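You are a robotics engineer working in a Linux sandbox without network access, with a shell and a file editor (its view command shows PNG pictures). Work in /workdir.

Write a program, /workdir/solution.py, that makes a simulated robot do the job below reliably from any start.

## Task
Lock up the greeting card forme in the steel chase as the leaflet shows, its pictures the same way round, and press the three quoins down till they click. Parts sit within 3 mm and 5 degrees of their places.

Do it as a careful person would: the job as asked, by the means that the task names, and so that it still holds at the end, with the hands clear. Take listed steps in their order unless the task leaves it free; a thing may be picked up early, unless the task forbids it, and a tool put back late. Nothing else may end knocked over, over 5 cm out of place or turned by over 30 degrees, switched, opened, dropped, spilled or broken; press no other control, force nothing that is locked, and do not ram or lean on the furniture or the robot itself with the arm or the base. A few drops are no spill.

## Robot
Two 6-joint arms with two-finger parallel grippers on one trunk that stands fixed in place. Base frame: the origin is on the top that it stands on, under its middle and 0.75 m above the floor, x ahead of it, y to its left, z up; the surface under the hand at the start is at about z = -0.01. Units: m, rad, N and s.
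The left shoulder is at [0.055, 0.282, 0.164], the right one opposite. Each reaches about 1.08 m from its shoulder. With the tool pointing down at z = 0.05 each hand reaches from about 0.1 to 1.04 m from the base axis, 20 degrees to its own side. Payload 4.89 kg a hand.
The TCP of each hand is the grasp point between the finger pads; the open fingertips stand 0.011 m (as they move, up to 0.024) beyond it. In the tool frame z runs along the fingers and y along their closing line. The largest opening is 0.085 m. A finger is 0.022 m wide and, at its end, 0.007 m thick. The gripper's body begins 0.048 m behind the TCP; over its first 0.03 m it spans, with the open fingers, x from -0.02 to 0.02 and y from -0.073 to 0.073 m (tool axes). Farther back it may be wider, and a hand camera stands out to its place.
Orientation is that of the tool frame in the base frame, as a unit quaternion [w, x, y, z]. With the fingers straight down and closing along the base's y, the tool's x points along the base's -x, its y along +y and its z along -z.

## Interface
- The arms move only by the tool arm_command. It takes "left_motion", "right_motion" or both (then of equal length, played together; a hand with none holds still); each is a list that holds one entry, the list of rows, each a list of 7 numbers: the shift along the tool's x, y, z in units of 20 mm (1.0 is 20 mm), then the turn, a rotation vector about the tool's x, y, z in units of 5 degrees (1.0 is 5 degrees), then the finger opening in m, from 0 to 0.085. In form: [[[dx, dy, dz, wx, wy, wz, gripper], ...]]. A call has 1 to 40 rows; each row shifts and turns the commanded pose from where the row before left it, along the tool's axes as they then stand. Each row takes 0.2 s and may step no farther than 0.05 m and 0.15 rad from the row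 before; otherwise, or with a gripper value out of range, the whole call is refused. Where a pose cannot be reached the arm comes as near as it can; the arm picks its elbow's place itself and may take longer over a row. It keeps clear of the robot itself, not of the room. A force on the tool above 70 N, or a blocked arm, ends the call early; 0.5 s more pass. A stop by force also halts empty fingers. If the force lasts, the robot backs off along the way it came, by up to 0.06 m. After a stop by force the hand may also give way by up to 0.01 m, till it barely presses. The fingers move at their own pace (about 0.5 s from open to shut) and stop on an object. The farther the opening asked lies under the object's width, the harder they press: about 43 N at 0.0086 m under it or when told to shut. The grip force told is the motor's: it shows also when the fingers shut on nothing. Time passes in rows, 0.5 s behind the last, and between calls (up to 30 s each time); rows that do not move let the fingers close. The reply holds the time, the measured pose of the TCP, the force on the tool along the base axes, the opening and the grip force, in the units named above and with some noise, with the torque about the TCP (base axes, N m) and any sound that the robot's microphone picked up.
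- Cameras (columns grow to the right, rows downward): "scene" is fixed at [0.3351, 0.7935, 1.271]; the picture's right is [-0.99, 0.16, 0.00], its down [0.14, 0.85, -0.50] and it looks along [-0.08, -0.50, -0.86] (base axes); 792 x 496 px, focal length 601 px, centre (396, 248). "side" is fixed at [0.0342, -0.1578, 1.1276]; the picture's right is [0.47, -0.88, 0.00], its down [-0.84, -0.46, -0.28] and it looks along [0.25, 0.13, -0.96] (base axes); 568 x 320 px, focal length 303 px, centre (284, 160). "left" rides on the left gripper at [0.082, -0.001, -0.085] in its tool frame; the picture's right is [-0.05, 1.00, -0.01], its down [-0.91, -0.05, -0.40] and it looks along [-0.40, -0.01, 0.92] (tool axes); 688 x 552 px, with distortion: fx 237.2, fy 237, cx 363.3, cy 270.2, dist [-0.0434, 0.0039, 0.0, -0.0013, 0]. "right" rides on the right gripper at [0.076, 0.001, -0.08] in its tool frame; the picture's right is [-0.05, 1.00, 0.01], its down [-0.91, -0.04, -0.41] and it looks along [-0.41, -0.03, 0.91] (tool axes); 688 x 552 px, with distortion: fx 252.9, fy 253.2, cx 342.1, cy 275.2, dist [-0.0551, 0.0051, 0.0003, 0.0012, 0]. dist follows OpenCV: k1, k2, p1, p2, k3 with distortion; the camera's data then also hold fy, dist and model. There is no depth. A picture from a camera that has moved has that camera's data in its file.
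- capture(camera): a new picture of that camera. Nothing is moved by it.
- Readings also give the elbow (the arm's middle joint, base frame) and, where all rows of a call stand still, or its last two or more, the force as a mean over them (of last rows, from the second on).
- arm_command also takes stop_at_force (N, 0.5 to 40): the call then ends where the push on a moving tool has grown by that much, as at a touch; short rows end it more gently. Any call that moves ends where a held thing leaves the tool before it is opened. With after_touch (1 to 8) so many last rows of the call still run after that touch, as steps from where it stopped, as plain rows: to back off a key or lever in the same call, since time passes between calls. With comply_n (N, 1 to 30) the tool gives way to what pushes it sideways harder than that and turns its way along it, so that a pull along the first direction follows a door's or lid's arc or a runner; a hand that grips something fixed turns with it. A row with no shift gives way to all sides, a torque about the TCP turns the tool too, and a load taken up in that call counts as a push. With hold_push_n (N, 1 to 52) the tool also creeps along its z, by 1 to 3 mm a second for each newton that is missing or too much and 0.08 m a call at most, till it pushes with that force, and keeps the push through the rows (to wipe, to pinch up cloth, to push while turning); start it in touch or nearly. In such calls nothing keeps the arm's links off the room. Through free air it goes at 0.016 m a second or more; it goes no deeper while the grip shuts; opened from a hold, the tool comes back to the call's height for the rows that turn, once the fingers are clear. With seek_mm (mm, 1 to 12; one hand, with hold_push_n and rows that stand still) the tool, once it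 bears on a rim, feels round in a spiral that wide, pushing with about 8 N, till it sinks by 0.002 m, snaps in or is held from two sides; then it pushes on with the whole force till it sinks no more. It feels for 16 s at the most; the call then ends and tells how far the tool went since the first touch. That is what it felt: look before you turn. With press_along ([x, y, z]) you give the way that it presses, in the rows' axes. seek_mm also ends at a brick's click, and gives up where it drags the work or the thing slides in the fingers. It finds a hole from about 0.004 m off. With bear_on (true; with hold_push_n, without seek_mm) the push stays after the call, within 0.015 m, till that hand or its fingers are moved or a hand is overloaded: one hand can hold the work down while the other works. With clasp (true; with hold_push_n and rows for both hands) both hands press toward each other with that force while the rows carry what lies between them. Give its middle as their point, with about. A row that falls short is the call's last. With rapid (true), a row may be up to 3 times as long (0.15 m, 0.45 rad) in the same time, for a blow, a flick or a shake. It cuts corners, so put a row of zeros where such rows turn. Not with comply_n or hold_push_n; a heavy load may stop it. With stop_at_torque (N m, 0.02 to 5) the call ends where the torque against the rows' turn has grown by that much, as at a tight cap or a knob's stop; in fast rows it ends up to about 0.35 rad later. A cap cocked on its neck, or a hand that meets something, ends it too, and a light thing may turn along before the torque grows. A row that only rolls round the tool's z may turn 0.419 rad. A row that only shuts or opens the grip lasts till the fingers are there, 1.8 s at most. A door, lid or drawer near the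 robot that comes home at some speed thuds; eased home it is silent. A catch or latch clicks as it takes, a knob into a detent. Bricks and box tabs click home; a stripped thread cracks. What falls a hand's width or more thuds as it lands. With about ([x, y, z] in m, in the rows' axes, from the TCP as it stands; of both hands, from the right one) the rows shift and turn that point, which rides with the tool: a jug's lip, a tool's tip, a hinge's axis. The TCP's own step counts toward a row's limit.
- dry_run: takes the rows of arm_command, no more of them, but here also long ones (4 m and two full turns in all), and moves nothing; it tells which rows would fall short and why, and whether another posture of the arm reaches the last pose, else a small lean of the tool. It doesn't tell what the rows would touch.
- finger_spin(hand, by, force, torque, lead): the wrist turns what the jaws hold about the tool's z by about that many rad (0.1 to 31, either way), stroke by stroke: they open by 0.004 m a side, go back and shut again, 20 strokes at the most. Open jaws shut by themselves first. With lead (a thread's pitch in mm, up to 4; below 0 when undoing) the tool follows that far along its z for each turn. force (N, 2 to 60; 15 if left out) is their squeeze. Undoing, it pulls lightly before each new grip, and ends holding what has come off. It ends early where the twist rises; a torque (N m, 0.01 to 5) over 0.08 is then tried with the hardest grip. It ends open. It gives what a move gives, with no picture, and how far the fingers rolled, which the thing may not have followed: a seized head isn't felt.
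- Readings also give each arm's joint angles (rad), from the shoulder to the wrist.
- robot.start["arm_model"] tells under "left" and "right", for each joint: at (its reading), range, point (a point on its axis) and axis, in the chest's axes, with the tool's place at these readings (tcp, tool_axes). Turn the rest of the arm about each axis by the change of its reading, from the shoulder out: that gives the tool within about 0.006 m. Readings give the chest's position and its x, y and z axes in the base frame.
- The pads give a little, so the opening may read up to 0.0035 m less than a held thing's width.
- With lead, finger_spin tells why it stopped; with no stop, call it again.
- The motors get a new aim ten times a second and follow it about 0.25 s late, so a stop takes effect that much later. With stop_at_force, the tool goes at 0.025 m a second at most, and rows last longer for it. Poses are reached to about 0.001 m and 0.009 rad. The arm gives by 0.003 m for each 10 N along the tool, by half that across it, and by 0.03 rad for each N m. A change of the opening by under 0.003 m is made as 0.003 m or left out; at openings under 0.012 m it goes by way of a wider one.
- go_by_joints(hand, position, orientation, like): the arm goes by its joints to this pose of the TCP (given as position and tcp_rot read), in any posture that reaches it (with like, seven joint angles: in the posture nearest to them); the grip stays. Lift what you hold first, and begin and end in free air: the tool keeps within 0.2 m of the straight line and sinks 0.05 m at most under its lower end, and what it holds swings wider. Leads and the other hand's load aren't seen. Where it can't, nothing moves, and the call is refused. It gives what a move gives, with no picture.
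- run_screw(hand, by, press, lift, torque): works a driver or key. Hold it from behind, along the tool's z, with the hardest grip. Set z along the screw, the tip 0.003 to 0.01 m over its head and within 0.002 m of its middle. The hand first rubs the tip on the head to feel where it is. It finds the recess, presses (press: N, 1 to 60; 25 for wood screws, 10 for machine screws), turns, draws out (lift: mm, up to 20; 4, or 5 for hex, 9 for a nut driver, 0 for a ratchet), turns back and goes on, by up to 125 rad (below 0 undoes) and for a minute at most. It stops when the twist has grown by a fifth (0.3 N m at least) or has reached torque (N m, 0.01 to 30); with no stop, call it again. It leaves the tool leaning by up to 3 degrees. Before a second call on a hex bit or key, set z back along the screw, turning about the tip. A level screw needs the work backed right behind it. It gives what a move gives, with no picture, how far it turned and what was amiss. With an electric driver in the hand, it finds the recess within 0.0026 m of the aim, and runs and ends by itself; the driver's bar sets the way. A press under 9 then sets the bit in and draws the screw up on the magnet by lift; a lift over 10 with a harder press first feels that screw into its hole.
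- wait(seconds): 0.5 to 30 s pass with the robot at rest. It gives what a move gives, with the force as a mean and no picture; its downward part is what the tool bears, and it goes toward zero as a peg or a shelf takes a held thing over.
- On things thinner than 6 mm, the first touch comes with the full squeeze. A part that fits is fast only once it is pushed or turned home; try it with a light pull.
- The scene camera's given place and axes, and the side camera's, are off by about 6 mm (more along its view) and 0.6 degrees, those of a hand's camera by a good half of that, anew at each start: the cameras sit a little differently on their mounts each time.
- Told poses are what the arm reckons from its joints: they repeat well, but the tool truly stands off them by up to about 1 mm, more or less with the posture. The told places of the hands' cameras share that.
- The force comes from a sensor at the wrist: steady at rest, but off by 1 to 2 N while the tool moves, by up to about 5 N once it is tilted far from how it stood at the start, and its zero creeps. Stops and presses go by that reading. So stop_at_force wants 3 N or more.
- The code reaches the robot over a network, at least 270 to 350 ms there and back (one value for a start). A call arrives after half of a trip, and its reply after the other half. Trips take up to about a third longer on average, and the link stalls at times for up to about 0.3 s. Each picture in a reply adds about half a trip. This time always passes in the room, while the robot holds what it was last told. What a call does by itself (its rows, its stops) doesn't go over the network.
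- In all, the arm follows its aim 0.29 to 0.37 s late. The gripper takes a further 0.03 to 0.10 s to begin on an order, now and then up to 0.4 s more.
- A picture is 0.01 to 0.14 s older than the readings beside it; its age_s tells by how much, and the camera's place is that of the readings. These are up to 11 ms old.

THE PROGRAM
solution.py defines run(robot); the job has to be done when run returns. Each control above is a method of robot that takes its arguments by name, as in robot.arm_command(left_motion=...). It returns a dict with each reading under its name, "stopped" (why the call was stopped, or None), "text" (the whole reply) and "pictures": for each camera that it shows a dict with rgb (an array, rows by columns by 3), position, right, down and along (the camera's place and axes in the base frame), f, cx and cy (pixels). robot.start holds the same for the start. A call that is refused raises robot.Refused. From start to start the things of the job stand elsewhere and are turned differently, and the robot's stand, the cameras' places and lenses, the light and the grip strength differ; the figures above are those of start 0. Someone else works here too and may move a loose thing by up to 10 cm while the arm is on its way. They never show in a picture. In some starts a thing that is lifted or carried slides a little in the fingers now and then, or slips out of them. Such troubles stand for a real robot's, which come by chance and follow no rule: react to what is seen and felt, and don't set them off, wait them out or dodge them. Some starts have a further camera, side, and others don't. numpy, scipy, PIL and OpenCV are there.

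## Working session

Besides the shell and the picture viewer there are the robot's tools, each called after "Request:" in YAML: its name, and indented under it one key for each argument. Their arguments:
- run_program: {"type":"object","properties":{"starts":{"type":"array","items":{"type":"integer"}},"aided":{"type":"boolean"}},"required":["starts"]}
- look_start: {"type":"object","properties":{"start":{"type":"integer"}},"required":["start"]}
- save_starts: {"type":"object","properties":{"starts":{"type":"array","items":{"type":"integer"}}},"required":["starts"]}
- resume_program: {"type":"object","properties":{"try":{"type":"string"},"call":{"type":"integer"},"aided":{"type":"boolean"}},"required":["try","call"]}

Start 0 reads:
clock: 0.0
left_position: [0.6049, 0.2678, 0.2672]
left_tcp_rot: [0.0, 0.0, 1.0, 0.0]
left_contact_force: [0.0, 0.0, 0.0]
left_ft_torque: [0.0, 0.0, 0.0]
left_opening: 0.0853
left_grip_force: 0.1
left_joint angles: [0.033, 0.152, 0.0, 1.611, 1.763, 1.571, 0.033]
left_elbow: [0.1241, 0.4109, 0.5842]
right_position: [0.5545, -0.222, 0.34]
right_tcp_rot: [0.0, 0.0, 1.0, 0.0]
right_contact_force: [0.0, 0.0, 0.0]
right_ft_torque: [0.0, 0.0, 0.0]
right_opening: 0.0853
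right_grip_force: 0.0
right_joint angles: [0.127, 0.056, 0.0, 1.531, 1.587, 1.571, 0.126]
right_elbow: [0.0818, -0.4102, 0.588]
chest position: [-0.0001, -0.0, 0.164]
chest axes: [[1.0, -0.0002, 0.0], [0.0002, 1.0, 0.0], [0.0, 0.0, 1.0]]
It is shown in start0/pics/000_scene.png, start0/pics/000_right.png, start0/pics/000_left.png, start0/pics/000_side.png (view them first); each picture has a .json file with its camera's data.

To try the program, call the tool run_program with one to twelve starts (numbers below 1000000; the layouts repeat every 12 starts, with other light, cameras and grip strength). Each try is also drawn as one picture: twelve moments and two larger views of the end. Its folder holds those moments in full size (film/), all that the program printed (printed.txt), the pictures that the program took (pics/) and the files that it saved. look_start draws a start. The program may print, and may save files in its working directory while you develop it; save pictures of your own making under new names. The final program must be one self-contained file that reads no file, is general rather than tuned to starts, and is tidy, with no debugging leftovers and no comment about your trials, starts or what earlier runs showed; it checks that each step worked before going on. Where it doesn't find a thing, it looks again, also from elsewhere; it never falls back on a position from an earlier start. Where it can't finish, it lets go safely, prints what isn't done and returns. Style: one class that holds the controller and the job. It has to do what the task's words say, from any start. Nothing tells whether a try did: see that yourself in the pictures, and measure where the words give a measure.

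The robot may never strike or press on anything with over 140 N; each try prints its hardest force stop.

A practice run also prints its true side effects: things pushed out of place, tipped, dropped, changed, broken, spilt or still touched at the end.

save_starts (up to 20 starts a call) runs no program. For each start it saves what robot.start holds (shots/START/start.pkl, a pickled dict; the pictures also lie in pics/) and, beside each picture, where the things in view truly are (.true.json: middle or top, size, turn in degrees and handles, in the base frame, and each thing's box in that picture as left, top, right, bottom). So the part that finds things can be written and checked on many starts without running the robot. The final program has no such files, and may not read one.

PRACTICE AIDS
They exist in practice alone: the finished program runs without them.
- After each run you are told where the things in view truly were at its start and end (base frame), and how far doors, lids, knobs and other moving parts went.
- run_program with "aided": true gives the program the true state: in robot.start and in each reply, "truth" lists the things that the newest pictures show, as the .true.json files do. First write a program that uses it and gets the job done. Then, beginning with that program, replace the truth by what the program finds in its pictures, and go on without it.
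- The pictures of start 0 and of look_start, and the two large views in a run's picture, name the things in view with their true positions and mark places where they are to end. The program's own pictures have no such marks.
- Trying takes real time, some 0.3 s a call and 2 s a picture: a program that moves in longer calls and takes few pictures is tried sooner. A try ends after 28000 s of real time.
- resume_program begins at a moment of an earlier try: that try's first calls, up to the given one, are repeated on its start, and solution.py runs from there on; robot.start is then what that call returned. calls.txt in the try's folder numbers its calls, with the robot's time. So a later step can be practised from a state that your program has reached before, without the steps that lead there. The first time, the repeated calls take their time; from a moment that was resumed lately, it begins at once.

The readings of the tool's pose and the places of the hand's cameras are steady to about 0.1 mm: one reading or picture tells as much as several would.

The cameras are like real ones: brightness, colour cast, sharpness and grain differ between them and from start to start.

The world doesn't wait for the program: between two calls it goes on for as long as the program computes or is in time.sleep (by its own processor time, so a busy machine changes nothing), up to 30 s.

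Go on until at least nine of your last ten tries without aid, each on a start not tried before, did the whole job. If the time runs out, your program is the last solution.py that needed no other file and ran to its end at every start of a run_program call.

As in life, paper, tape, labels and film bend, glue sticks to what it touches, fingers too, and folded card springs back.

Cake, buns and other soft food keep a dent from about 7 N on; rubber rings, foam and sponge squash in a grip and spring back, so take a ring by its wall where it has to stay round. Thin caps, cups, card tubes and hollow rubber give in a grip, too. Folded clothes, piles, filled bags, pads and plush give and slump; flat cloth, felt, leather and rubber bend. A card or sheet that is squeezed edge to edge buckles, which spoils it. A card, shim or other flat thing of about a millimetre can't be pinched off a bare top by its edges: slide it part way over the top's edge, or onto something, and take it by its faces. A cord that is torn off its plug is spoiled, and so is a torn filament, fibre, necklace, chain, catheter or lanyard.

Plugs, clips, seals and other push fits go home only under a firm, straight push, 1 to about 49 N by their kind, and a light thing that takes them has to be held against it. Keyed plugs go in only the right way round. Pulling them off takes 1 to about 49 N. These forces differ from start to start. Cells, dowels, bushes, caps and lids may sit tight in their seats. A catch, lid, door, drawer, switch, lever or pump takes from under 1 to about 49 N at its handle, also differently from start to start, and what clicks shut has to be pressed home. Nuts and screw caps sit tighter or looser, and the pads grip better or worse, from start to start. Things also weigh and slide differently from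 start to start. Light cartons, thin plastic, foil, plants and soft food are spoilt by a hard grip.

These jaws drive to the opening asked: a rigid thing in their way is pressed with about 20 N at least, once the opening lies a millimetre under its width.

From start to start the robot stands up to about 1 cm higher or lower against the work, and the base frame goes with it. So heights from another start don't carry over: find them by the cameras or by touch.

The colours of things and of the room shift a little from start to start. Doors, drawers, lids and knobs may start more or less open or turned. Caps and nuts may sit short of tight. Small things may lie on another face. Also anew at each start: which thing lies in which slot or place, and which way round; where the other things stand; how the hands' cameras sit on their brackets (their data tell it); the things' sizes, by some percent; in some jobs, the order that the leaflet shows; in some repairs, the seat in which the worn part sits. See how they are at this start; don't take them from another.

```bash
cd /workdir; ls -laR . | head -50; for f in start0/pics/*.json; do echo $f; cat $f; echo; done; nproc; python3 -c "import cv2, scipy, numpy; print(cv2.__version__, scipy.__version__, numpy.__version__)"
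```

```text
.:
total 16
drwxr-xr-x  4 agent agent 4096 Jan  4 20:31 .
drwxr-xr-x 22 root  root  4096 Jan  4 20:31 ..
drwxr-xr-x  2 agent agent 4096 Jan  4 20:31 pics
drwxr-xr-x  3 agent agent 4096 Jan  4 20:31 start0

./pics:
total 8
drwxr-xr-x 2 agent agent 4096 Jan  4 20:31 .
drwxr-xr-x 4 agent agent 4096 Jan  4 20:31 ..

./start0:
total 12
drwxr-xr-x 3 agent agent 4096 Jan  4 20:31 .
drwxr-xr-x 4 agent agent 4096 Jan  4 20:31 ..
drwxr-xr-x 2 agent agent 4096 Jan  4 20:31 pics

./start0/pics:
total 1880
drwxr-xr-x 2 agent agent   4096 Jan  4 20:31 .
drwxr-xr-x 3 agent agent   4096 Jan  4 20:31 ..
-rw-r--r-- 1 agent agent    274 Jan  1  1970 000_left.json
-rw-r--r-- 1 agent agent 516507 Jan  1  1970 000_left.png
-rw-r--r-- 1 agent agent    278 Jan  1  1970 000_right.json
-rw-r--r-- 1 agent agent 578159 Jan  1  1970 000_right.png
-rw-r--r-- 1 agent agent    197 Jan  1  1970 000_scene.json
-rw-r--r-- 1 agent agent 520888 Jan  1  1970 000_scene.png
-rw-r--r-- 1 agent agent    199 Jan  1  1970 000_side.json
-rw-r--r-- 1 agent agent 274143 Jan  1  1970 000_side.png
start0/pics/000_left.json
{"position": [0.5234, 0.2672, 0.3515], "right": [0.0544, 0.9985, 0.0099], "down": [0.915, -0.0538, 0.3998], "along": [0.3997, -0.0127, -0.9166], "f": 237.2, "cx": 363.3, "cy": 270.2, "fy": 237.0, "dist": [-0.0434, 0.0039, 0.0, -0.0013, 0], "model": "radial", "age_s": 0.034}
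start0/pics/000_right.json
{"position": [0.4763, -0.2196, 0.4208], "right": [0.054, 0.9984, -0.0124], "down": [0.9107, -0.0442, 0.4107], "along": [0.4096, -0.0334, -0.9117], "f": 252.9, "cx": 342.1, "cy": 275.2, "fy": 253.2, "dist": [-0.0551, 0.0051, 0.0003, 0.0012, 0], "model": "radial", "age_s": 0.025}
start0/pics/000_scene.json
{"position": [0.3351, 0.7935, 1.271], "right": [-0.9874, 0.1583, 0.0], "down": [0.1368, 0.8533, -0.5032], "along": [-0.0797, -0.4968, -0.8642], "f": 601.0, "cx": 396.0, "cy": 248.0, "age_s": 0.059}
start0/pics/000_side.json
{"position": [0.0342, -0.1578, 1.1276], "right": [0.4745, -0.8803, 0.0], "down": [-0.8448, -0.4554, -0.2808], "along": [0.2472, 0.1333, -0.9598], "f": 303.4, "cx": 284.0, "cy": 160.0, "age_s": 0.111}
2
4.12.0 1.16.1 2.3.5
```

View /workdir/start0/pics/000_scene.png

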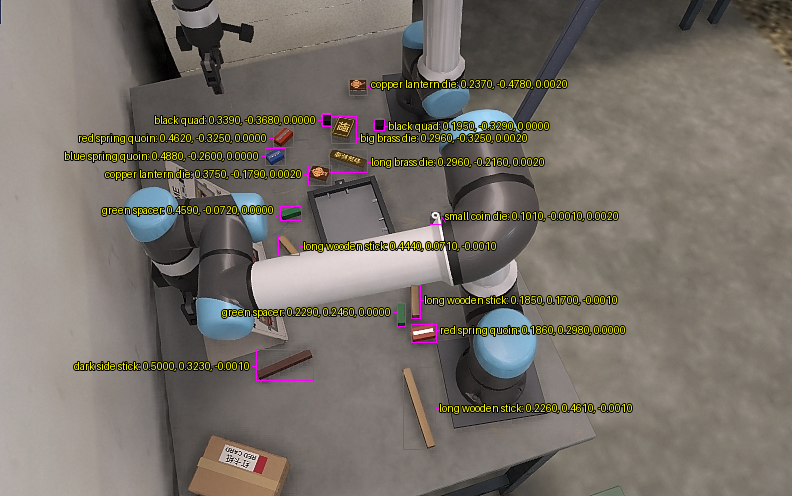

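View /workdir/start0/pics/000_right.png

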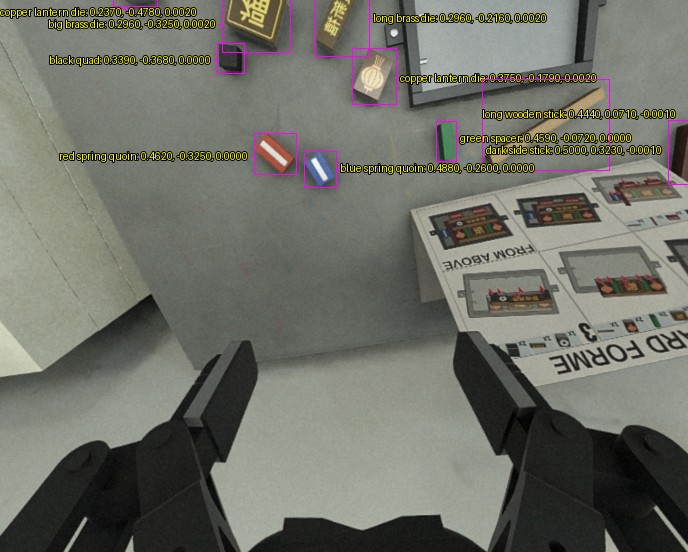

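View /workdir/start0/pics/000_left.png

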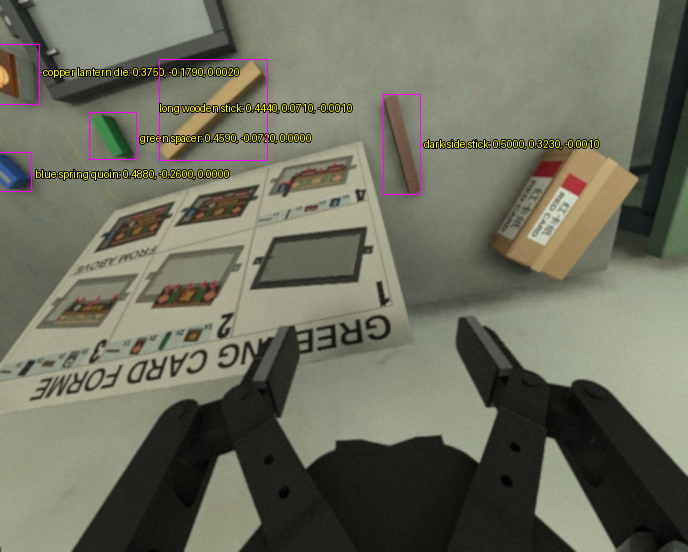

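View /workdir/start0/pics/000_side.png

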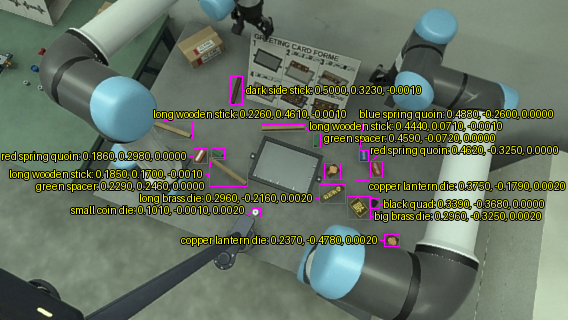

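Request:
save_starts:
  starts: [0,1,2,3,4,5,6,7,8,9,10,11,12,13,14,15,16,17,18,19]

```text
shots/0: start.pkl, pics/000_scene.true.json, pics/000_right.true.json, pics/000_left.true.json, pics/000_side.true.json
shots/1: start.pkl, pics/000_scene.true.json, pics/000_right.true.json, pics/000_left.true.json, pics/000_side.true.json
shots/2: start.pkl, pics/000_scene.true.json, pics/000_right.true.json, pics/000_left.true.json, pics/000_side.true.json
shots/3: start.pkl, pics/000_scene.true.json, pics/000_right.true.json, pics/000_left.true.json, pics/000_side.true.json
shots/4: start.pkl, pics/000_scene.true.json, pics/000_right.true.json, pics/000_left.true.json, pics/000_side.true.json
shots/5: start.pkl, pics/000_scene.true.json, pics/000_right.true.json, pics/000_left.true.json, pics/000_side.true.json
shots/6: start.pkl, pics/000_scene.true.json, pics/000_right.true.json, pics/000_left.true.json, pics/000_side.true.json
shots/7: start.pkl, pics/000_scene.true.json, pics/000_right.true.json, pics/000_left.true.json, pics/000_side.true.json
shots/8: start.pkl, pics/000_scene.true.json, pics/000_right.true.json, pics/000_left.true.json, pics/000_side.true.json
shots/9: start.pkl, pics/000_scene.true.json, pics/000_right.true.json, pics/000_left.true.json, pics/000_side.true.json
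shots/10: start.pkl, pics/000_scene.true.json, pics/000_right.true.json, pics/000_left.true.json, pics/000_side.true.json
shots/11: start.pkl, pics/000_scene.true.json, pics/000_right.true.json, pics/000_left.true.json, pics/000_side.true.json
shots/12: start.pkl, pics/000_scene.true.json, pics/000_right.true.json, pics/000_left.true.json, pics/000_side.true.json
shots/13: start.pkl, pics/000_scene.true.json, pics/000_right.true.json, pics/000_left.true.json, pics/000_side.true.json
shots/14: start.pkl, pics/000_scene.true.json, pics/000_right.true.json, pics/000_left.true.json, pics/000_side.true.json
shots/15: start.pkl, pics/000_scene.true.json, pics/000_right.true.json, pics/000_left.true.json, pics/000_side.true.json
shots/16: start.pkl, pics/000_scene.true.json, pics/000_right.true.json, pics/000_left.true.json, pics/000_side.true.json
shots/17: start.pkl, pics/000_scene.true.json, pics/000_right.true.json, pics/000_left.true.json, pics/000_side.true.json
shots/18: start.pkl, pics/000_scene.true.json, pics/000_right.true.json, pics/000_left.true.json, pics/000_side.true.json
shots/19: start.pkl, pics/000_scene.true.json, pics/000_right.true.json, pics/000_left.true.json, pics/000_side.true.json
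```

```bash
cd /workdir; ls; ls -R shots | head -40; cat shots/0/pics/*side*.true.json
```

```text
pics
shots
start0
shots:
0
1
10
11
12
13
14
15
16
17
18
19
2
3
4
5
6
7
8
9

shots/0:
pics
start.pkl

shots/0/pics:
000_left.json
000_left.png
000_left.true.json
000_right.json
000_right.png
000_right.true.json
000_scene.json
000_scene.png
000_scene.true.json
000_side.json
000_side.png
000_side.true.json

{"time_s": 0.0, "things": [{"name": "long wooden stick", "centre": [0.185, 0.17, -0.001], "size": [0.172, 0.016, 0.017], "yaw": 83.0, "tilt": 0, "foot_top_z": [-0.01, 0.008], "box": [209, 157, 247, 186]}, {"name": "copper lantern die", "centre": [0.237, -0.478, 0.002], "size": [0.037, 0.049, 0.024], "yaw": -96.0, "tilt": 0, "foot_top_z": [-0.01, 0.014], "box": [384, 234, 399, 246]}, {"name": "green spacer", "centre": [0.459, -0.072, 0.0], "size": [0.016, 0.049, 0.02], "yaw": 102.0, "tilt": 0, "foot_top_z": [-0.01, 0.01], "box": [313, 133, 320, 147]}, {"name": "big brass die", "centre": [0.296, -0.325, 0.002], "size": [0.065, 0.049, 0.024], "yaw": -115.0, "tilt": 0, "foot_top_z": [-0.01, 0.014], "box": [347, 196, 370, 219]}, {"name": "green spacer", "centre": [0.229, 0.246, 0.0], "size": [0.016, 0.049, 0.02], "yaw": 175.0, "tilt": 0, "foot_top_z": [-0.01, 0.01], "box": [211, 148, 224, 159]}, {"name": "copper lantern die", "centre": [0.375, -0.179, 0.002], "size": [0.037, 0.049, 0.024], "yaw": -116.0, "tilt": 0, "foot_top_z": [-0.01, 0.014], "box": [324, 163, 340, 179]}, {"name": "long wooden stick", "centre": [0.444, 0.071, -0.001], "size": [0.172, 0.016, 0.017], "yaw": -60.0, "tilt": 0, "foot_top_z": [-0.01, 0.008], "box": [261, 124, 305, 131]}, {"name": "black quad", "centre": [0.339, -0.368, 0.0], "size": [0.024, 0.024, 0.02], "yaw": 80.0, "tilt": 0, "foot_top_z": [-0.01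, 0.01], "box": [369, 198, 379, 208]}, {"name": "long brass die", "centre": [0.296, -0.216, 0.002], "size": [0.098, 0.024, 0.024], "yaw": 149.0, "tilt": 0, "foot_top_z": [-0.01, 0.014], "box": [319, 184, 345, 203]}, {"name": "small coin die", "centre": [0.101, -0.001, 0.002], "size": [0.024, 0.024, 0.024], "yaw": -111.0, "tilt": 0, "foot_top_z": [-0.01, 0.014], "box": [251, 208, 260, 217]}, {"name": "black quad", "centre": [0.195, -0.329, 0.0], "size": [0.024, 0.024, 0.02], "yaw": -17.0, "tilt": 0, "foot_top_z": [-0.01, 0.01]}, {"name": "long wooden stick", "centre": [0.226, 0.461, -0.001], "size": [0.172, 0.016, 0.017], "yaw": -82.0, "tilt": 0, "foot_top_z": [-0.01, 0.008], "box": [153, 121, 192, 139]}, {"name": "dark side stick", "centre": [0.5, 0.323, -0.001], "size": [0.016, 0.123, 0.017], "yaw": -74.0, "tilt": 0, "foot_top_z": [-0.01, 0.008], "box": [230, 76, 242, 104]}, {"name": "red spring quoin", "centre": [0.462, -0.325, 0.0], "size": [0.051, 0.028, 0.02], "yaw": -135.0, "tilt": 0, "foot_top_z": [-0.01, 0.01], "box": [370, 161, 382, 177]}, {"name": "red spring quoin", "centre": [0.186, 0.298, 0.0], "size": [0.051, 0.028, 0.02], "yaw": 2.0, "tilt": 0, "foot_top_z": [-0.01, 0.01], "box": [193, 148, 207, 163]}, {"name": "blue spring quoin", "centre": [0.488, -0.26, 0.0], "size": [0.028, 0.041, 0.02], "yaw": 118.0, "tilt": 0, "foot_top_z": [-0.01, 0.01], "box": [359, 150, 368, 161]}]}
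```

```bash
cd /workdir; cat > tab.py <<'E'
import json,glob,pickle
for s in range(20):
    seen={}
    for f in glob.glob(f'shots/{s}/pics/*.true.json'):
        d=json.load(open(f))
        for t in d['things']:
            seen[(t['name'],tuple(t['centre']))]=t
    print('start',s,len(seen),[k for k in d if k!='things'])
    for k,t in sorted(seen.items()):
        if s<4 or s==12: print('   ',t['name'],t['centre'],t['size'],t['yaw'],t['tilt'],t['foot_top_z'],[q for q in t if q not in('name','centre','size','yaw','tilt','foot_top_z','box')])
d=pickle.load(open('shots/0/start.pkl','rb'))
for k,v in d.items():
    if k!='pictures': print(k,v)
print({k:(v if k!='rgb' else v.shape) for k,v in d['pictures']['left'].items()})
E
python3 tab.py
```

```text
start 0 16 ['time_s']
    big brass die [0.296, -0.325, 0.002] [0.065, 0.049, 0.024] -115.0 0 [-0.01, 0.014] []
    black quad [0.195, -0.329, 0.0] [0.024, 0.024, 0.02] -17.0 0 [-0.01, 0.01] []
    black quad [0.339, -0.368, 0.0] [0.024, 0.024, 0.02] 80.0 0 [-0.01, 0.01] []
    blue spring quoin [0.488, -0.26, 0.0] [0.028, 0.041, 0.02] 118.0 0 [-0.01, 0.01] []
    copper lantern die [0.237, -0.478, 0.002] [0.037, 0.049, 0.024] -96.0 0 [-0.01, 0.014] []
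    copper lantern die [0.375, -0.179, 0.002] [0.037, 0.049, 0.024] -116.0 0 [-0.01, 0.014] []
    dark side stick [0.5, 0.323, -0.001] [0.016, 0.123, 0.017] -74.0 0 [-0.01, 0.008] []
    green spacer [0.229, 0.246, 0.0] [0.016, 0.049, 0.02] 175.0 0 [-0.01, 0.01] []
    green spacer [0.459, -0.072, 0.0] [0.016, 0.049, 0.02] 102.0 0 [-0.01, 0.01] []
    long brass die [0.296, -0.216, 0.002] [0.098, 0.024, 0.024] 149.0 0 [-0.01, 0.014] []
    long wooden stick [0.185, 0.17, -0.001] [0.172, 0.016, 0.017] 83.0 0 [-0.01, 0.008] []
    long wooden stick [0.226, 0.461, -0.001] [0.172, 0.016, 0.017] -82.0 0 [-0.01, 0.008] []
    long wooden stick [0.444, 0.071, -0.001] [0.172, 0.016, 0.017] -60.0 0 [-0.01, 0.008] []
    red spring quoin [0.186, 0.298, 0.0] [0.051, 0.028, 0.02] 2.0 0 [-0.01, 0.01] []
    red spring quoin [0.462, -0.325, 0.0] [0.051, 0.028, 0.02] -135.0 0 [-0.01, 0.01] []
    small coin die [0.101, -0.001, 0.002] [0.024, 0.024, 0.024] -111.0 0 [-0.01, 0.014] []
start 1 16 ['time_s']
    big brass die [0.004, -0.192, 0.002] [0.061, 0.046, 0.022] 82.0 0 [-0.009, 0.014] []
    black quad [0.076, -0.107, 0.0] [0.023, 0.023, 0.018] 119.0 0 [-0.009, 0.009] []
    black quad [0.349, 0.091, 0.0] [0.023, 0.023, 0.018] 62.0 0 [-0.009, 0.009] []
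    blue spring quoin [0.084, -0.193, 0.0] [0.026, 0.038, 0.018] -13.0 0 [-0.009, 0.01] []
    copper lantern die [0.165, -0.361, 0.002] [0.034, 0.046, 0.022] -126.0 0 [-0.009, 0.014] []
    copper lantern die [0.402, -0.236, 0.002] [0.034, 0.046, 0.022] 64.0 0 [-0.009, 0.014] []
    dark side stick [0.261, 0.126, -0.001] [0.015, 0.115, 0.016] 151.0 0 [-0.009, 0.007] []
    green spacer [-0.073, -0.347, 0.0] [0.015, 0.046, 0.018] 118.0 0 [-0.009, 0.009] []
    green spacer [0.133, -0.31, 0.0] [0.015, 0.046, 0.018] 150.0 0 [-0.009, 0.009] []
    long brass die [0.511, 0.254, 0.002] [0.092, 0.023, 0.022] 3.0 0 [-0.009, 0.014] []
    long wooden stick [0.125, 0.011, -0.001] [0.161, 0.015, 0.016] 64.0 0 [-0.009, 0.007] []
    long wooden stick [0.242, -0.389, -0.001] [0.161, 0.015, 0.016] 91.0 0 [-0.009, 0.007] []
    long wooden stick [0.545, 0.128, -0.001] [0.161, 0.015, 0.016] -168.0 0 [-0.009, 0.007] []
    red spring quoin [0.249, 0.289, 0.0] [0.048, 0.026, 0.018] 76.0 0 [-0.009, 0.01] []
    red spring quoin [0.362, -0.293, 0.0] [0.048, 0.026, 0.018] 18.0 0 [-0.009, 0.01] []
    small coin die [0.15, 0.141, 0.002] [0.023, 0.023, 0.022] 78.0 0 [-0.009, 0.014] []
start 2 16 ['time_s']
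    big brass die [0.108, -0.298, 0.005] [0.062, 0.046, 0.023] -53.0 0 [-0.006, 0.016] []
    black quad [0.15, 0.371, 0.003] [0.023, 0.023, 0.018] 103.0 0 [-0.006, 0.012] []
    black quad [0.387, -0.153, 0.003] [0.023, 0.023, 0.018] 144.0 0 [-0.006, 0.012] []
    blue spring quoin [0.418, -0.022, 0.003] [0.027, 0.039, 0.019] 84.0 0 [-0.006, 0.013] []
    copper lantern die [0.226, 0.4, 0.005] [0.035, 0.046, 0.023] 102.0 0 [-0.006, 0.016] []
    copper lantern die [0.256, -0.203, 0.005] [0.035, 0.046, 0.023] -119.0 0 [-0.006, 0.016] []
    dark side stick [0.254, 0.263, 0.002] [0.015, 0.116, 0.016] -1.0 0 [-0.006, 0.01] []
    green spacer [0.313, -0.276, 0.003] [0.015, 0.046, 0.018] 49.0 0 [-0.006, 0.012] []
    green spacer [0.362, -0.217, 0.003] [0.015, 0.046, 0.018] 68.0 0 [-0.006, 0.012] []
    long brass die [0.075, -0.176, 0.005] [0.093, 0.023, 0.023] 144.0 0 [-0.006, 0.016] []
    long wooden stick [0.203, 0.23, 0.002] [0.162, 0.015, 0.016] -68.0 0 [-0.006, 0.01] []
    long wooden stick [0.346, 0.403, 0.002] [0.162, 0.015, 0.016] 41.0 0 [-0.006, 0.01] []
    long wooden stick [0.389, 0.181, 0.002] [0.162, 0.015, 0.016] 166.0 0 [-0.006, 0.01] []
    red spring quoin [0.065, 0.276, 0.003] [0.048, 0.027, 0.019] 50.0 0 [-0.006, 0.013] []
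    red spring quoin [0.382, 0.106, 0.003] [0.048, 0.027, 0.019] -93.0 0 [-0.006, 0.013] []
    small coin die [0.333, -0.456, 0.005] [0.023, 0.023, 0.023] 157.0 0 [-0.006, 0.016] []
start 3 16 ['time_s']
    big brass die [-0.001, -0.229, 0.005] [0.061, 0.046, 0.022] 74.0 0 [-0.006, 0.017] []
    black quad [0.312, 0.36, 0.003] [0.023, 0.023, 0.018] -145.0 0 [-0.006, 0.012] []
    black quad [0.329, -0.402, 0.003] [0.023, 0.023, 0.018] 130.0 0 [-0.006, 0.012] []
    blue spring quoin [0.139, -0.168, 0.003] [0.026, 0.038, 0.018] -27.0 0 [-0.006, 0.013] []
    copper lantern die [0.22, -0.321, 0.005] [0.034, 0.046, 0.022] -1.0 0 [-0.006, 0.017] []
    copper lantern die [0.363, -0.292, 0.005] [0.034, 0.046, 0.022] 130.0 0 [-0.006, 0.017] []
    dark side stick [0.154, -0.017, 0.002] [0.015, 0.115, 0.016] -44.0 0 [-0.006, 0.011] []
    green spacer [0.328, 0.026, 0.003] [0.015, 0.046, 0.018] -61.0 0 [-0.006, 0.012] []
    green spacer [0.45, 0.046, 0.003] [0.015, 0.046, 0.018] 22.0 0 [-0.006, 0.012] []
    long brass die [0.263, -0.489, 0.005] [0.092, 0.023, 0.022] 103.0 0 [-0.006, 0.017] []
    long wooden stick [0.172, 0.288, 0.002] [0.161, 0.015, 0.016] -158.0 0 [-0.006, 0.011] []
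    long wooden stick [0.406, 0.143, 0.002] [0.161, 0.015, 0.016] -111.0 0 [-0.006, 0.011] []
    long wooden stick [0.432, 0.321, 0.002] [0.161, 0.015, 0.016] 111.0 0 [-0.006, 0.011] []
    red spring quoin [0.154, -0.494, 0.003] [0.048, 0.026, 0.018] -158.0 0 [-0.006, 0.013] []
    red spring quoin [0.2, 0.178, 0.003] [0.048, 0.026, 0.018] 87.0 0 [-0.006, 0.013] []
    small coin die [0.448, -0.508, 0.005] [0.023, 0.023, 0.022] -50.0 0 [-0.006, 0.017] []
start 4 16 ['time_s']
start 5 16 ['time_s']
start 6 16 ['time_s']
start 7 16 ['time_s']
start 8 16 ['time_s']
start 9 16 ['time_s']
start 10 16 ['time_s']
start 11 16 ['time_s']
start 12 16 ['time_s']
    big brass die [0.296, -0.325, 0.002] [0.065, 0.049, 0.024] -115.0 0 [-0.01, 0.014] []
    black quad [0.195, -0.329, 0.0] [0.024, 0.024, 0.02] -17.0 0 [-0.01, 0.01] []
    black quad [0.339, -0.368, 0.0] [0.024, 0.024, 0.02] 80.0 0 [-0.01, 0.01] []
    blue spring quoin [0.488, -0.26, 0.0] [0.028, 0.041, 0.02] 118.0 0 [-0.01, 0.01] []
    copper lantern die [0.237, -0.478, 0.002] [0.037, 0.049, 0.024] -96.0 0 [-0.01, 0.014] []
    copper lantern die [0.375, -0.179, 0.002] [0.037, 0.049, 0.024] -116.0 0 [-0.01, 0.014] []
    dark side stick [0.5, 0.323, -0.001] [0.016, 0.123, 0.017] -74.0 0 [-0.01, 0.008] []
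    green spacer [0.229, 0.246, 0.0] [0.016, 0.049, 0.02] 175.0 0 [-0.01, 0.01] []
    green spacer [0.459, -0.072, 0.0] [0.016, 0.049, 0.02] 102.0 0 [-0.01, 0.01] []
    long brass die [0.296, -0.216, 0.002] [0.098, 0.024, 0.024] 149.0 0 [-0.01, 0.014] []
    long wooden stick [0.185, 0.17, -0.001] [0.172, 0.016, 0.017] 83.0 0 [-0.01, 0.008] []
    long wooden stick [0.226, 0.461, -0.001] [0.172, 0.016, 0.017] -82.0 0 [-0.01, 0.008] []
    long wooden stick [0.444, 0.071, -0.001] [0.172, 0.016, 0.017] -60.0 0 [-0.01, 0.008] []
    red spring quoin [0.186, 0.298, 0.0] [0.051, 0.028, 0.02] 2.0 0 [-0.01, 0.01] []
    red spring quoin [0.462, -0.325, 0.0] [0.051, 0.028, 0.02] -135.0 0 [-0.01, 0.01] []
    small coin die [0.101, -0.001, 0.002] [0.024, 0.024, 0.024] -111.0 0 [-0.01, 0.014] []
start 13 16 ['time_s']
start 14 16 ['time_s']
start 15 16 ['time_s']
start 16 16 ['time_s']
start 17 16 ['time_s']
start 18 16 ['time_s']
start 19 16 ['time_s']
stopped None
text clock: 0.0
left_position: [0.6049, 0.2678, 0.2672]
left_tcp_rot: [0.0, 0.0, 1.0, 0.0]
left_contact_force: [0.0, 0.0, 0.0]
left_ft_torque: [0.0, 0.0, 0.0]
left_opening: 0.0853
left_grip_force: 0.1
left_joint angles: [0.033, 0.152, 0.0, 1.611, 1.763, 1.571, 0.033]
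left_elbow: [0.1241, 0.4109, 0.5842]
right_position: [0.5545, -0.222, 0.34]
right_tcp_rot: [0.0, 0.0, 1.0, 0.0]
right_contact_force: [0.0, 0.0, 0.0]
right_ft_torque: [0.0, 0.0, 0.0]
right_opening: 0.0853
right_grip_force: 0.0
right_joint angles: [0.127, 0.056, 0.0, 1.531, 1.587, 1.571, 0.126]
right_elbow: [0.0818, -0.4102, 0.588]
chest position: [-0.0001, -0.0, 0.164]
chest axes: [[1.0, -0.0002, 0.0], [0.0002, 1.0, 0.0], [0.0, 0.0, 1.0]]
clock 0.0
left_position [0.6049, 0.2678, 0.2672]
left_tcp_rot [0.0, 0.0, 1.0, 0.0]
left_contact_force [0.0, 0.0, 0.0]
left_ft_torque [0.0, 0.0, 0.0]
left_opening 0.0853
left_grip_force 0.1
left_joint angles [0.033, 0.152, 0.0, 1.611, 1.763, 1.571, 0.033]
left_elbow [0.1241, 0.4109, 0.5842]
right_position [0.5545, -0.222, 0.34]
right_tcp_rot [0.0, 0.0, 1.0, 0.0]
right_contact_force [0.0, 0.0, 0.0]
right_ft_torque [0.0, 0.0, 0.0]
right_opening 0.0853
right_grip_force 0.0
right_joint angles [0.127, 0.056, 0.0, 1.531, 1.587, 1.571, 0.126]
right_elbow [0.0818, -0.4102, 0.588]
chest position [-0.0001, -0.0, 0.164]
chest axes [[1.0, -0.0002, 0.0], [0.0002, 1.0, 0.0], [0.0, 0.0, 1.0]]
arm_model {'left': {'at': [0.03281, 0.15254, 0.0, 1.61007, 1.76261, 1.57115, 0.03281], 'range': [[-2.96706, 2.96706], [-1.65806, 1.95477], [0.0, 0.0], [0.03491, 2.86234], [-1.15192, 4.76475], [-2.96706, 2.96706], [-3.05433, 3.05433]], 'point': [[0.06, 0.42, 0.0], [0.0555, 0.2821, 0.0], [0.0555, 0.2821, 0.0], [0.1243, 0.4109, 0.4201], [0.5089, 0.3983, 0.3454], [0.5048, 0.2714, 0.3454], [0.6047, 0.2681, 0.2453]], 'axis': [[0.0, 0.0, -1.0], [0.0327, 0.9995, 0.0], [0.0, 0.0, 0.0], [0.0327, 0.9995, 0.0], [-0.0327, -0.9995, 0.0], [0.9995, -0.0327, -0.0001], [0.0001, -0.0004, 1.0]], 'slides': [False, False, False, False, False, False, False], 'tcp': [0.6047, 0.2682, 0.1033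], 'tool_axes': [[-1.0, -0.0001, 0.0001], [-0.0001, 1.0, 0.0004], [-0.0001, 0.0004, -1.0]]}, 'right': {'at': [0.12671, 0.0555, 0.0, 1.53135, 1.58685, 1.57045, 0.12654], 'range': [[-2.96706, 2.96706], [-1.65806, 1.95477], [0.0, 0.0], [0.03491, 2.86234], [-1.15192, 4.76475], [-2.96706, 2.96706], [-3.05433, 3.05433]], 'point': [[0.06, -0.42, 0.0], [0.0426, -0.2831, 0.0], [0.0426, -0.2831, 0.0], [0.0825, -0.4101, 0.4244], [0.4713, -0.3605, 0.4181], [0.4552, -0.2346, 0.4181], [0.5544, -0.2219, 0.3181]], 'axis': [[0.0, 0.0, 1.0], [-0.1264, 0.992, 0.0], [0.0, 0.0, 0.0], [-0.1264, 0.992, 0.0], [0.1264, -0.992, 0.0], [-0.992, -0.1264, 0.0], [-0.0001, 0.0004, -1.0]], 'slides': [False, False, False, False, False, False, False], 'tcp': [0.5544, -0.2218, 0.176], 'tool_axes': [[-1.0, -0.0002, 0.0001], [-0.0002, 1.0, 0.0004], [-0.0001, 0.0004, -1.0]]}}
{'position': array([0.5234, 0.2672, 0.3515]), 'right': array([0.0544, 0.9985, 0.0099]), 'down': array([ 0.915 , -0.0538,  0.3998]), 'along': array([ 0.3997, -0.0127, -0.9166]), 'f': 237.2, 'cx': 363.3, 'cy': 270.2, 'fy': 237.0, 'dist': array([-0.0434,  0.0039,  0.    , -0.0013,  0.    ]), 'model': 'radial', 'age_s': 0.034, 'rgb': (552, 688, 3)}
```

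```bash
cd /workdir; python3 -c "
import cv2,numpy as np
for n,rng in enumerate([range(0,6),range(6,12)]):
    ims=[cv2.imread(f'shots/{s}/pics/000_scene.png') for s in rng]
    print([i.shape for i in ims])
    ims=[cv2.resize(i,(792,496)) for i in ims]
    cv2.imwrite(f'pics/m{n}.png',np.vstack([np.hstack(ims[i:i+2]) for i in (0,2,4)]))
for s in range(20):
    print(s,[cv2.imread(f'shots/{s}/pics/000_{c}.png').shape for c in ('left','right','side')], open(f'shots/{s}/pics/000_left.json').read())
"
```

```text
[(496, 792, 3), (496, 792, 3), (496, 792, 3), (496, 792, 3), (496, 792, 3), (496, 792, 3)]
[(496, 792, 3), (496, 792, 3), (496, 792, 3), (496, 792, 3), (496, 792, 3), (496, 792, 3)]
0 [(552, 688, 3), (552, 688, 3), (320, 568, 3)] {"position": [0.5234, 0.2672, 0.3515], "right": [0.0544, 0.9985, 0.0099], "down": [0.915, -0.0538, 0.3998], "along": [0.3997, -0.0127, -0.9166], "f": 237.2, "cx": 363.3, "cy": 270.2, "fy": 237.0, "dist": [-0.0434, 0.0039, 0.0, -0.0013, 0], "model": "radial", "age_s": 0.034}
1 [(552, 688, 3), (552, 688, 3), (320, 568, 3)] {"position": [0.3906, -0.0354, 0.3562], "right": [0.08, 0.9964, -0.0277], "down": [0.9179, -0.0628, 0.3917], "along": [0.3886, -0.0567, -0.9196], "f": 226.8, "cx": 350.7, "cy": 281.6, "fy": 227.2, "dist": [-0.0201, 0.0002, -0.0009, -0.0, 0], "model": "radial", "age_s": 0.05}
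2 [(552, 688, 3), (552, 688, 3), (320, 568, 3)] {"position": [0.4617, 0.1598, 0.3776], "right": [0.0721, 0.9939, 0.0841], "down": [0.9286, -0.0976, 0.358], "along": [0.364, 0.0523, -0.9299], "f": 259.0, "cx": 323.4, "cy": 278.9, "fy": 260.3, "dist": [-0.0708, 0.0366, -0.0, -0.0007, 0], "model": "radial", "age_s": 0.124}
3 [(552, 688, 3), (552, 688, 3), (320, 568, 3)] {"position": [0.4802, -0.0003, 0.3254], "right": [0.0812, 0.996, 0.0371], "down": [0.9276, -0.0892, 0.3627], "along": [0.3645, 0.0049, -0.9312], "f": 193.6, "cx": 329.0, "cy": 285.2, "fy": 193.9, "dist": [-0.0247, 0.0034, -0.0002, -0.0, 0], "model": "radial", "age_s": 0.112}
4 [(552, 688, 3), (552, 688, 3), (320, 568, 3)] {"position": [0.4167, 0.4726, 0.3856], "right": [-0.1079, 0.9941, -0.0004], "down": [0.9262, 0.1007, 0.3632], "along": [0.3611, 0.0389, -0.9317], "f": 238.4, "cx": 347.5, "cy": 272.7, "fy": 238.1, "dist": [-0.0839, 0.0307, 0.0002, -0.0003, 0], "model": "radial", "age_s": 0.054}
5 [(552, 688, 3), (552, 688, 3), (320, 568, 3)] {"position": [0.4332, 0.2208, 0.3532], "right": [0.0158, 0.9965, 0.0814], "down": [0.905, -0.0488, 0.4226], "along": [0.4251, 0.067, -0.9027], "f": 249.1, "cx": 343.4, "cy": 285.6, "fy": 249.4, "dist": [-0.0524, 0.0028, 0.0016, -0.0, 0], "model": "radial", "age_s": 0.029}
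6 [(552, 688, 3), (552, 688, 3), (320, 568, 3)] {"position": [0.5657, 0.0835, 0.3197], "right": [0.0091, 0.9996, 0.0263], "down": [0.8704, -0.0208, 0.4919], "along": [0.4923, 0.0184, -0.8703], "f": 229.8, "cx": 352.3, "cy": 259.4, "fy": 230.8, "dist": [-0.0404, 0.0066, -0.0002, -0.0, 0], "model": "radial", "age_s": 0.019}
7 [(552, 688, 3), (552, 688, 3), (320, 568, 3)] {"position": [0.4974, 0.2356, 0.4015], "right": [-0.0767, 0.997, 0.011], "down": [0.9177, 0.0663, 0.3918], "along": [0.3898, 0.0401, -0.92], "f": 190.1, "cx": 340.9, "cy": 283.1, "fy": 190.0, "dist": [-0.0223, 0.0047, -0.0006, -0.0006, 0], "model": "radial", "age_s": 0.041}
8 [(552, 688, 3), (552, 688, 3), (320, 568, 3)] {"position": [0.395, -0.022, 0.3807], "right": [-0.0007, 0.9989, 0.0465], "down": [0.9297, -0.0165, 0.368], "along": [0.3685, 0.0435, -0.9286], "f": 258.2, "cx": 329.5, "cy": 259.4, "fy": 258.9, "dist": [-0.0231, -0.0004, 0.0002, -0.0012, 0], "model": "radial", "age_s": 0.046}
9 [(552, 688, 3), (552, 688, 3), (320, 568, 3)] {"position": [0.5502, 0.4255, 0.3163], "right": [0.0152, 0.9996, 0.0223], "down": [0.9062, -0.0232, 0.4222], "along": [0.4226, 0.0137, -0.9062], "f": 232.0, "cx": 344.6, "cy": 267.8, "fy": 231.0, "dist": [-0.0812, 0.0114, -0.0001, -0.0003, 0], "model": "radial", "age_s": 0.05}
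10 [(552, 688, 3), (552, 688, 3), (320, 568, 3)] {"position": [0.4733, 0.5606, 0.3993], "right": [0.1033, 0.9947, -0.004], "down": [0.9, -0.0918, 0.4262], "along": [0.4236, -0.0477, -0.9046], "f": 222.2, "cx": 327.1, "cy": 280.7, "fy": 221.8, "dist": [-0.0412, 0.0121, 0.0018, 0.0, 0], "model": "radial", "age_s": 0.101}
11 [(552, 688, 3), (552, 688, 3), (320, 568, 3)] {"position": [0.472, 0.1313, 0.3457], "right": [0.0816, 0.9952, 0.0542], "down": [0.8807, -0.0975, 0.4636], "along": [0.4666, 0.0099, -0.8843], "f": 224.6, "cx": 353.4, "cy": 269.9, "fy": 223.7, "dist": [-0.0813, 0.014, 0.0, -0.0004, 0], "model": "radial", "age_s": 0.028}
12 [(552, 688, 3), (552, 688, 3), (320, 568, 3)] {"position": [0.4482, 0.197, 0.3557], "right": [0.0648, 0.9974, 0.0307], "down": [0.9055, -0.0716, 0.4184], "along": [0.4196, 0.0007, -0.9078], "f": 218.4, "cx": 334.6, "cy": 277.9, "fy": 218.1, "dist": [-0.0575, 0.0204, 0.0007, 0.0003, 0], "model": "radial", "age_s": 0.048}
13 [(552, 688, 3), (552, 688, 3), (320, 568, 3)] {"position": [0.3876, -0.0585, 0.3525], "right": [0.0112, 0.999, -0.0412], "down": [0.9361, 0.004, 0.3517], "along": [0.3516, -0.0425, -0.9352], "f": 268.4, "cx": 364.6, "cy": 273.0, "fy": 269.3, "dist": [-0.0912, 0.0443, 0.0001, 0.0006, 0], "model": "radial", "age_s": 0.046}
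14 [(552, 688, 3), (552, 688, 3), (320, 568, 3)] {"position": [0.439, 0.2126, 0.3826], "right": [0.0977, 0.995, 0.0222], "down": [0.9056, -0.0981, 0.4126], "along": [0.4127, -0.0202, -0.9107], "f": 210.4, "cx": 348.7, "cy": 263.4, "fy": 210.2, "dist": [-0.046, 0.0164, 0.0015, 0.0024, 0], "model": "radial", "age_s": 0.02}
15 [(552, 688, 3), (552, 688, 3), (320, 568, 3)] {"position": [0.5254, 0.0309, 0.3773], "right": [0.0397, 0.9987, 0.0326], "down": [0.9236, -0.0491, 0.3801], "along": [0.3813, 0.0151, -0.9243], "f": 222.7, "cx": 337.0, "cy": 260.0, "fy": 221.9, "dist": [-0.0559, 0.0205, 0.0005, -0.0003, 0], "model": "radial", "age_s": 0.019}
16 [(552, 688, 3), (552, 688, 3), (320, 568, 3)] {"position": [0.3376, 0.4498, 0.3202], "right": [-0.0508, 0.9985, 0.021], "down": [0.8702, 0.034, 0.4916], "along": [0.4902, 0.0433, -0.8705], "f": 202.5, "cx": 334.8, "cy": 264.3, "fy": 202.2, "dist": [-0.0356, 0.0135, -0.0002, 0.0008, 0], "model": "radial", "age_s": 0.019}
17 [(552, 688, 3), (552, 688, 3), (320, 568, 3)] {"position": [0.4886, 0.2147, 0.3219], "right": [-0.0401, 0.9988, -0.0275], "down": [0.8628, 0.0485, 0.5033], "along": [0.5041, -0.0036, -0.8636], "f": 234.8, "cx": 336.8, "cy": 272.8, "fy": 234.6, "dist": [-0.0341, 0.0041, 0.0008, 0.002, 0], "model": "radial", "age_s": 0.082}
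18 [(552, 688, 3), (552, 688, 3), (320, 568, 3)] {"position": [0.4682, 0.1455, 0.3185], "right": [-0.0816, 0.9966, 0.0043], "down": [0.8818, 0.0701, 0.4664], "along": [0.4646, 0.0419, -0.8845], "f": 201.9, "cx": 357.4, "cy": 271.1, "fy": 202.3, "dist": [-0.0398, 0.0136, -0.0002, -0.0004, 0], "model": "radial", "age_s": 0.038}
19 [(552, 688, 3), (552, 688, 3), (320, 568, 3)] {"position": [0.4315, 0.2418, 0.373], "right": [0.0586, 0.9982, -0.0124], "down": [0.8967, -0.0472, 0.44], "along": [0.4387, -0.0369, -0.8979], "f": 230.4, "cx": 335.5, "cy": 275.5, "fy": 229.6, "dist": [-0.0687, 0.0255, -0.0006, -0.0002, 0], "model": "radial", "age_s": 0.051}
```

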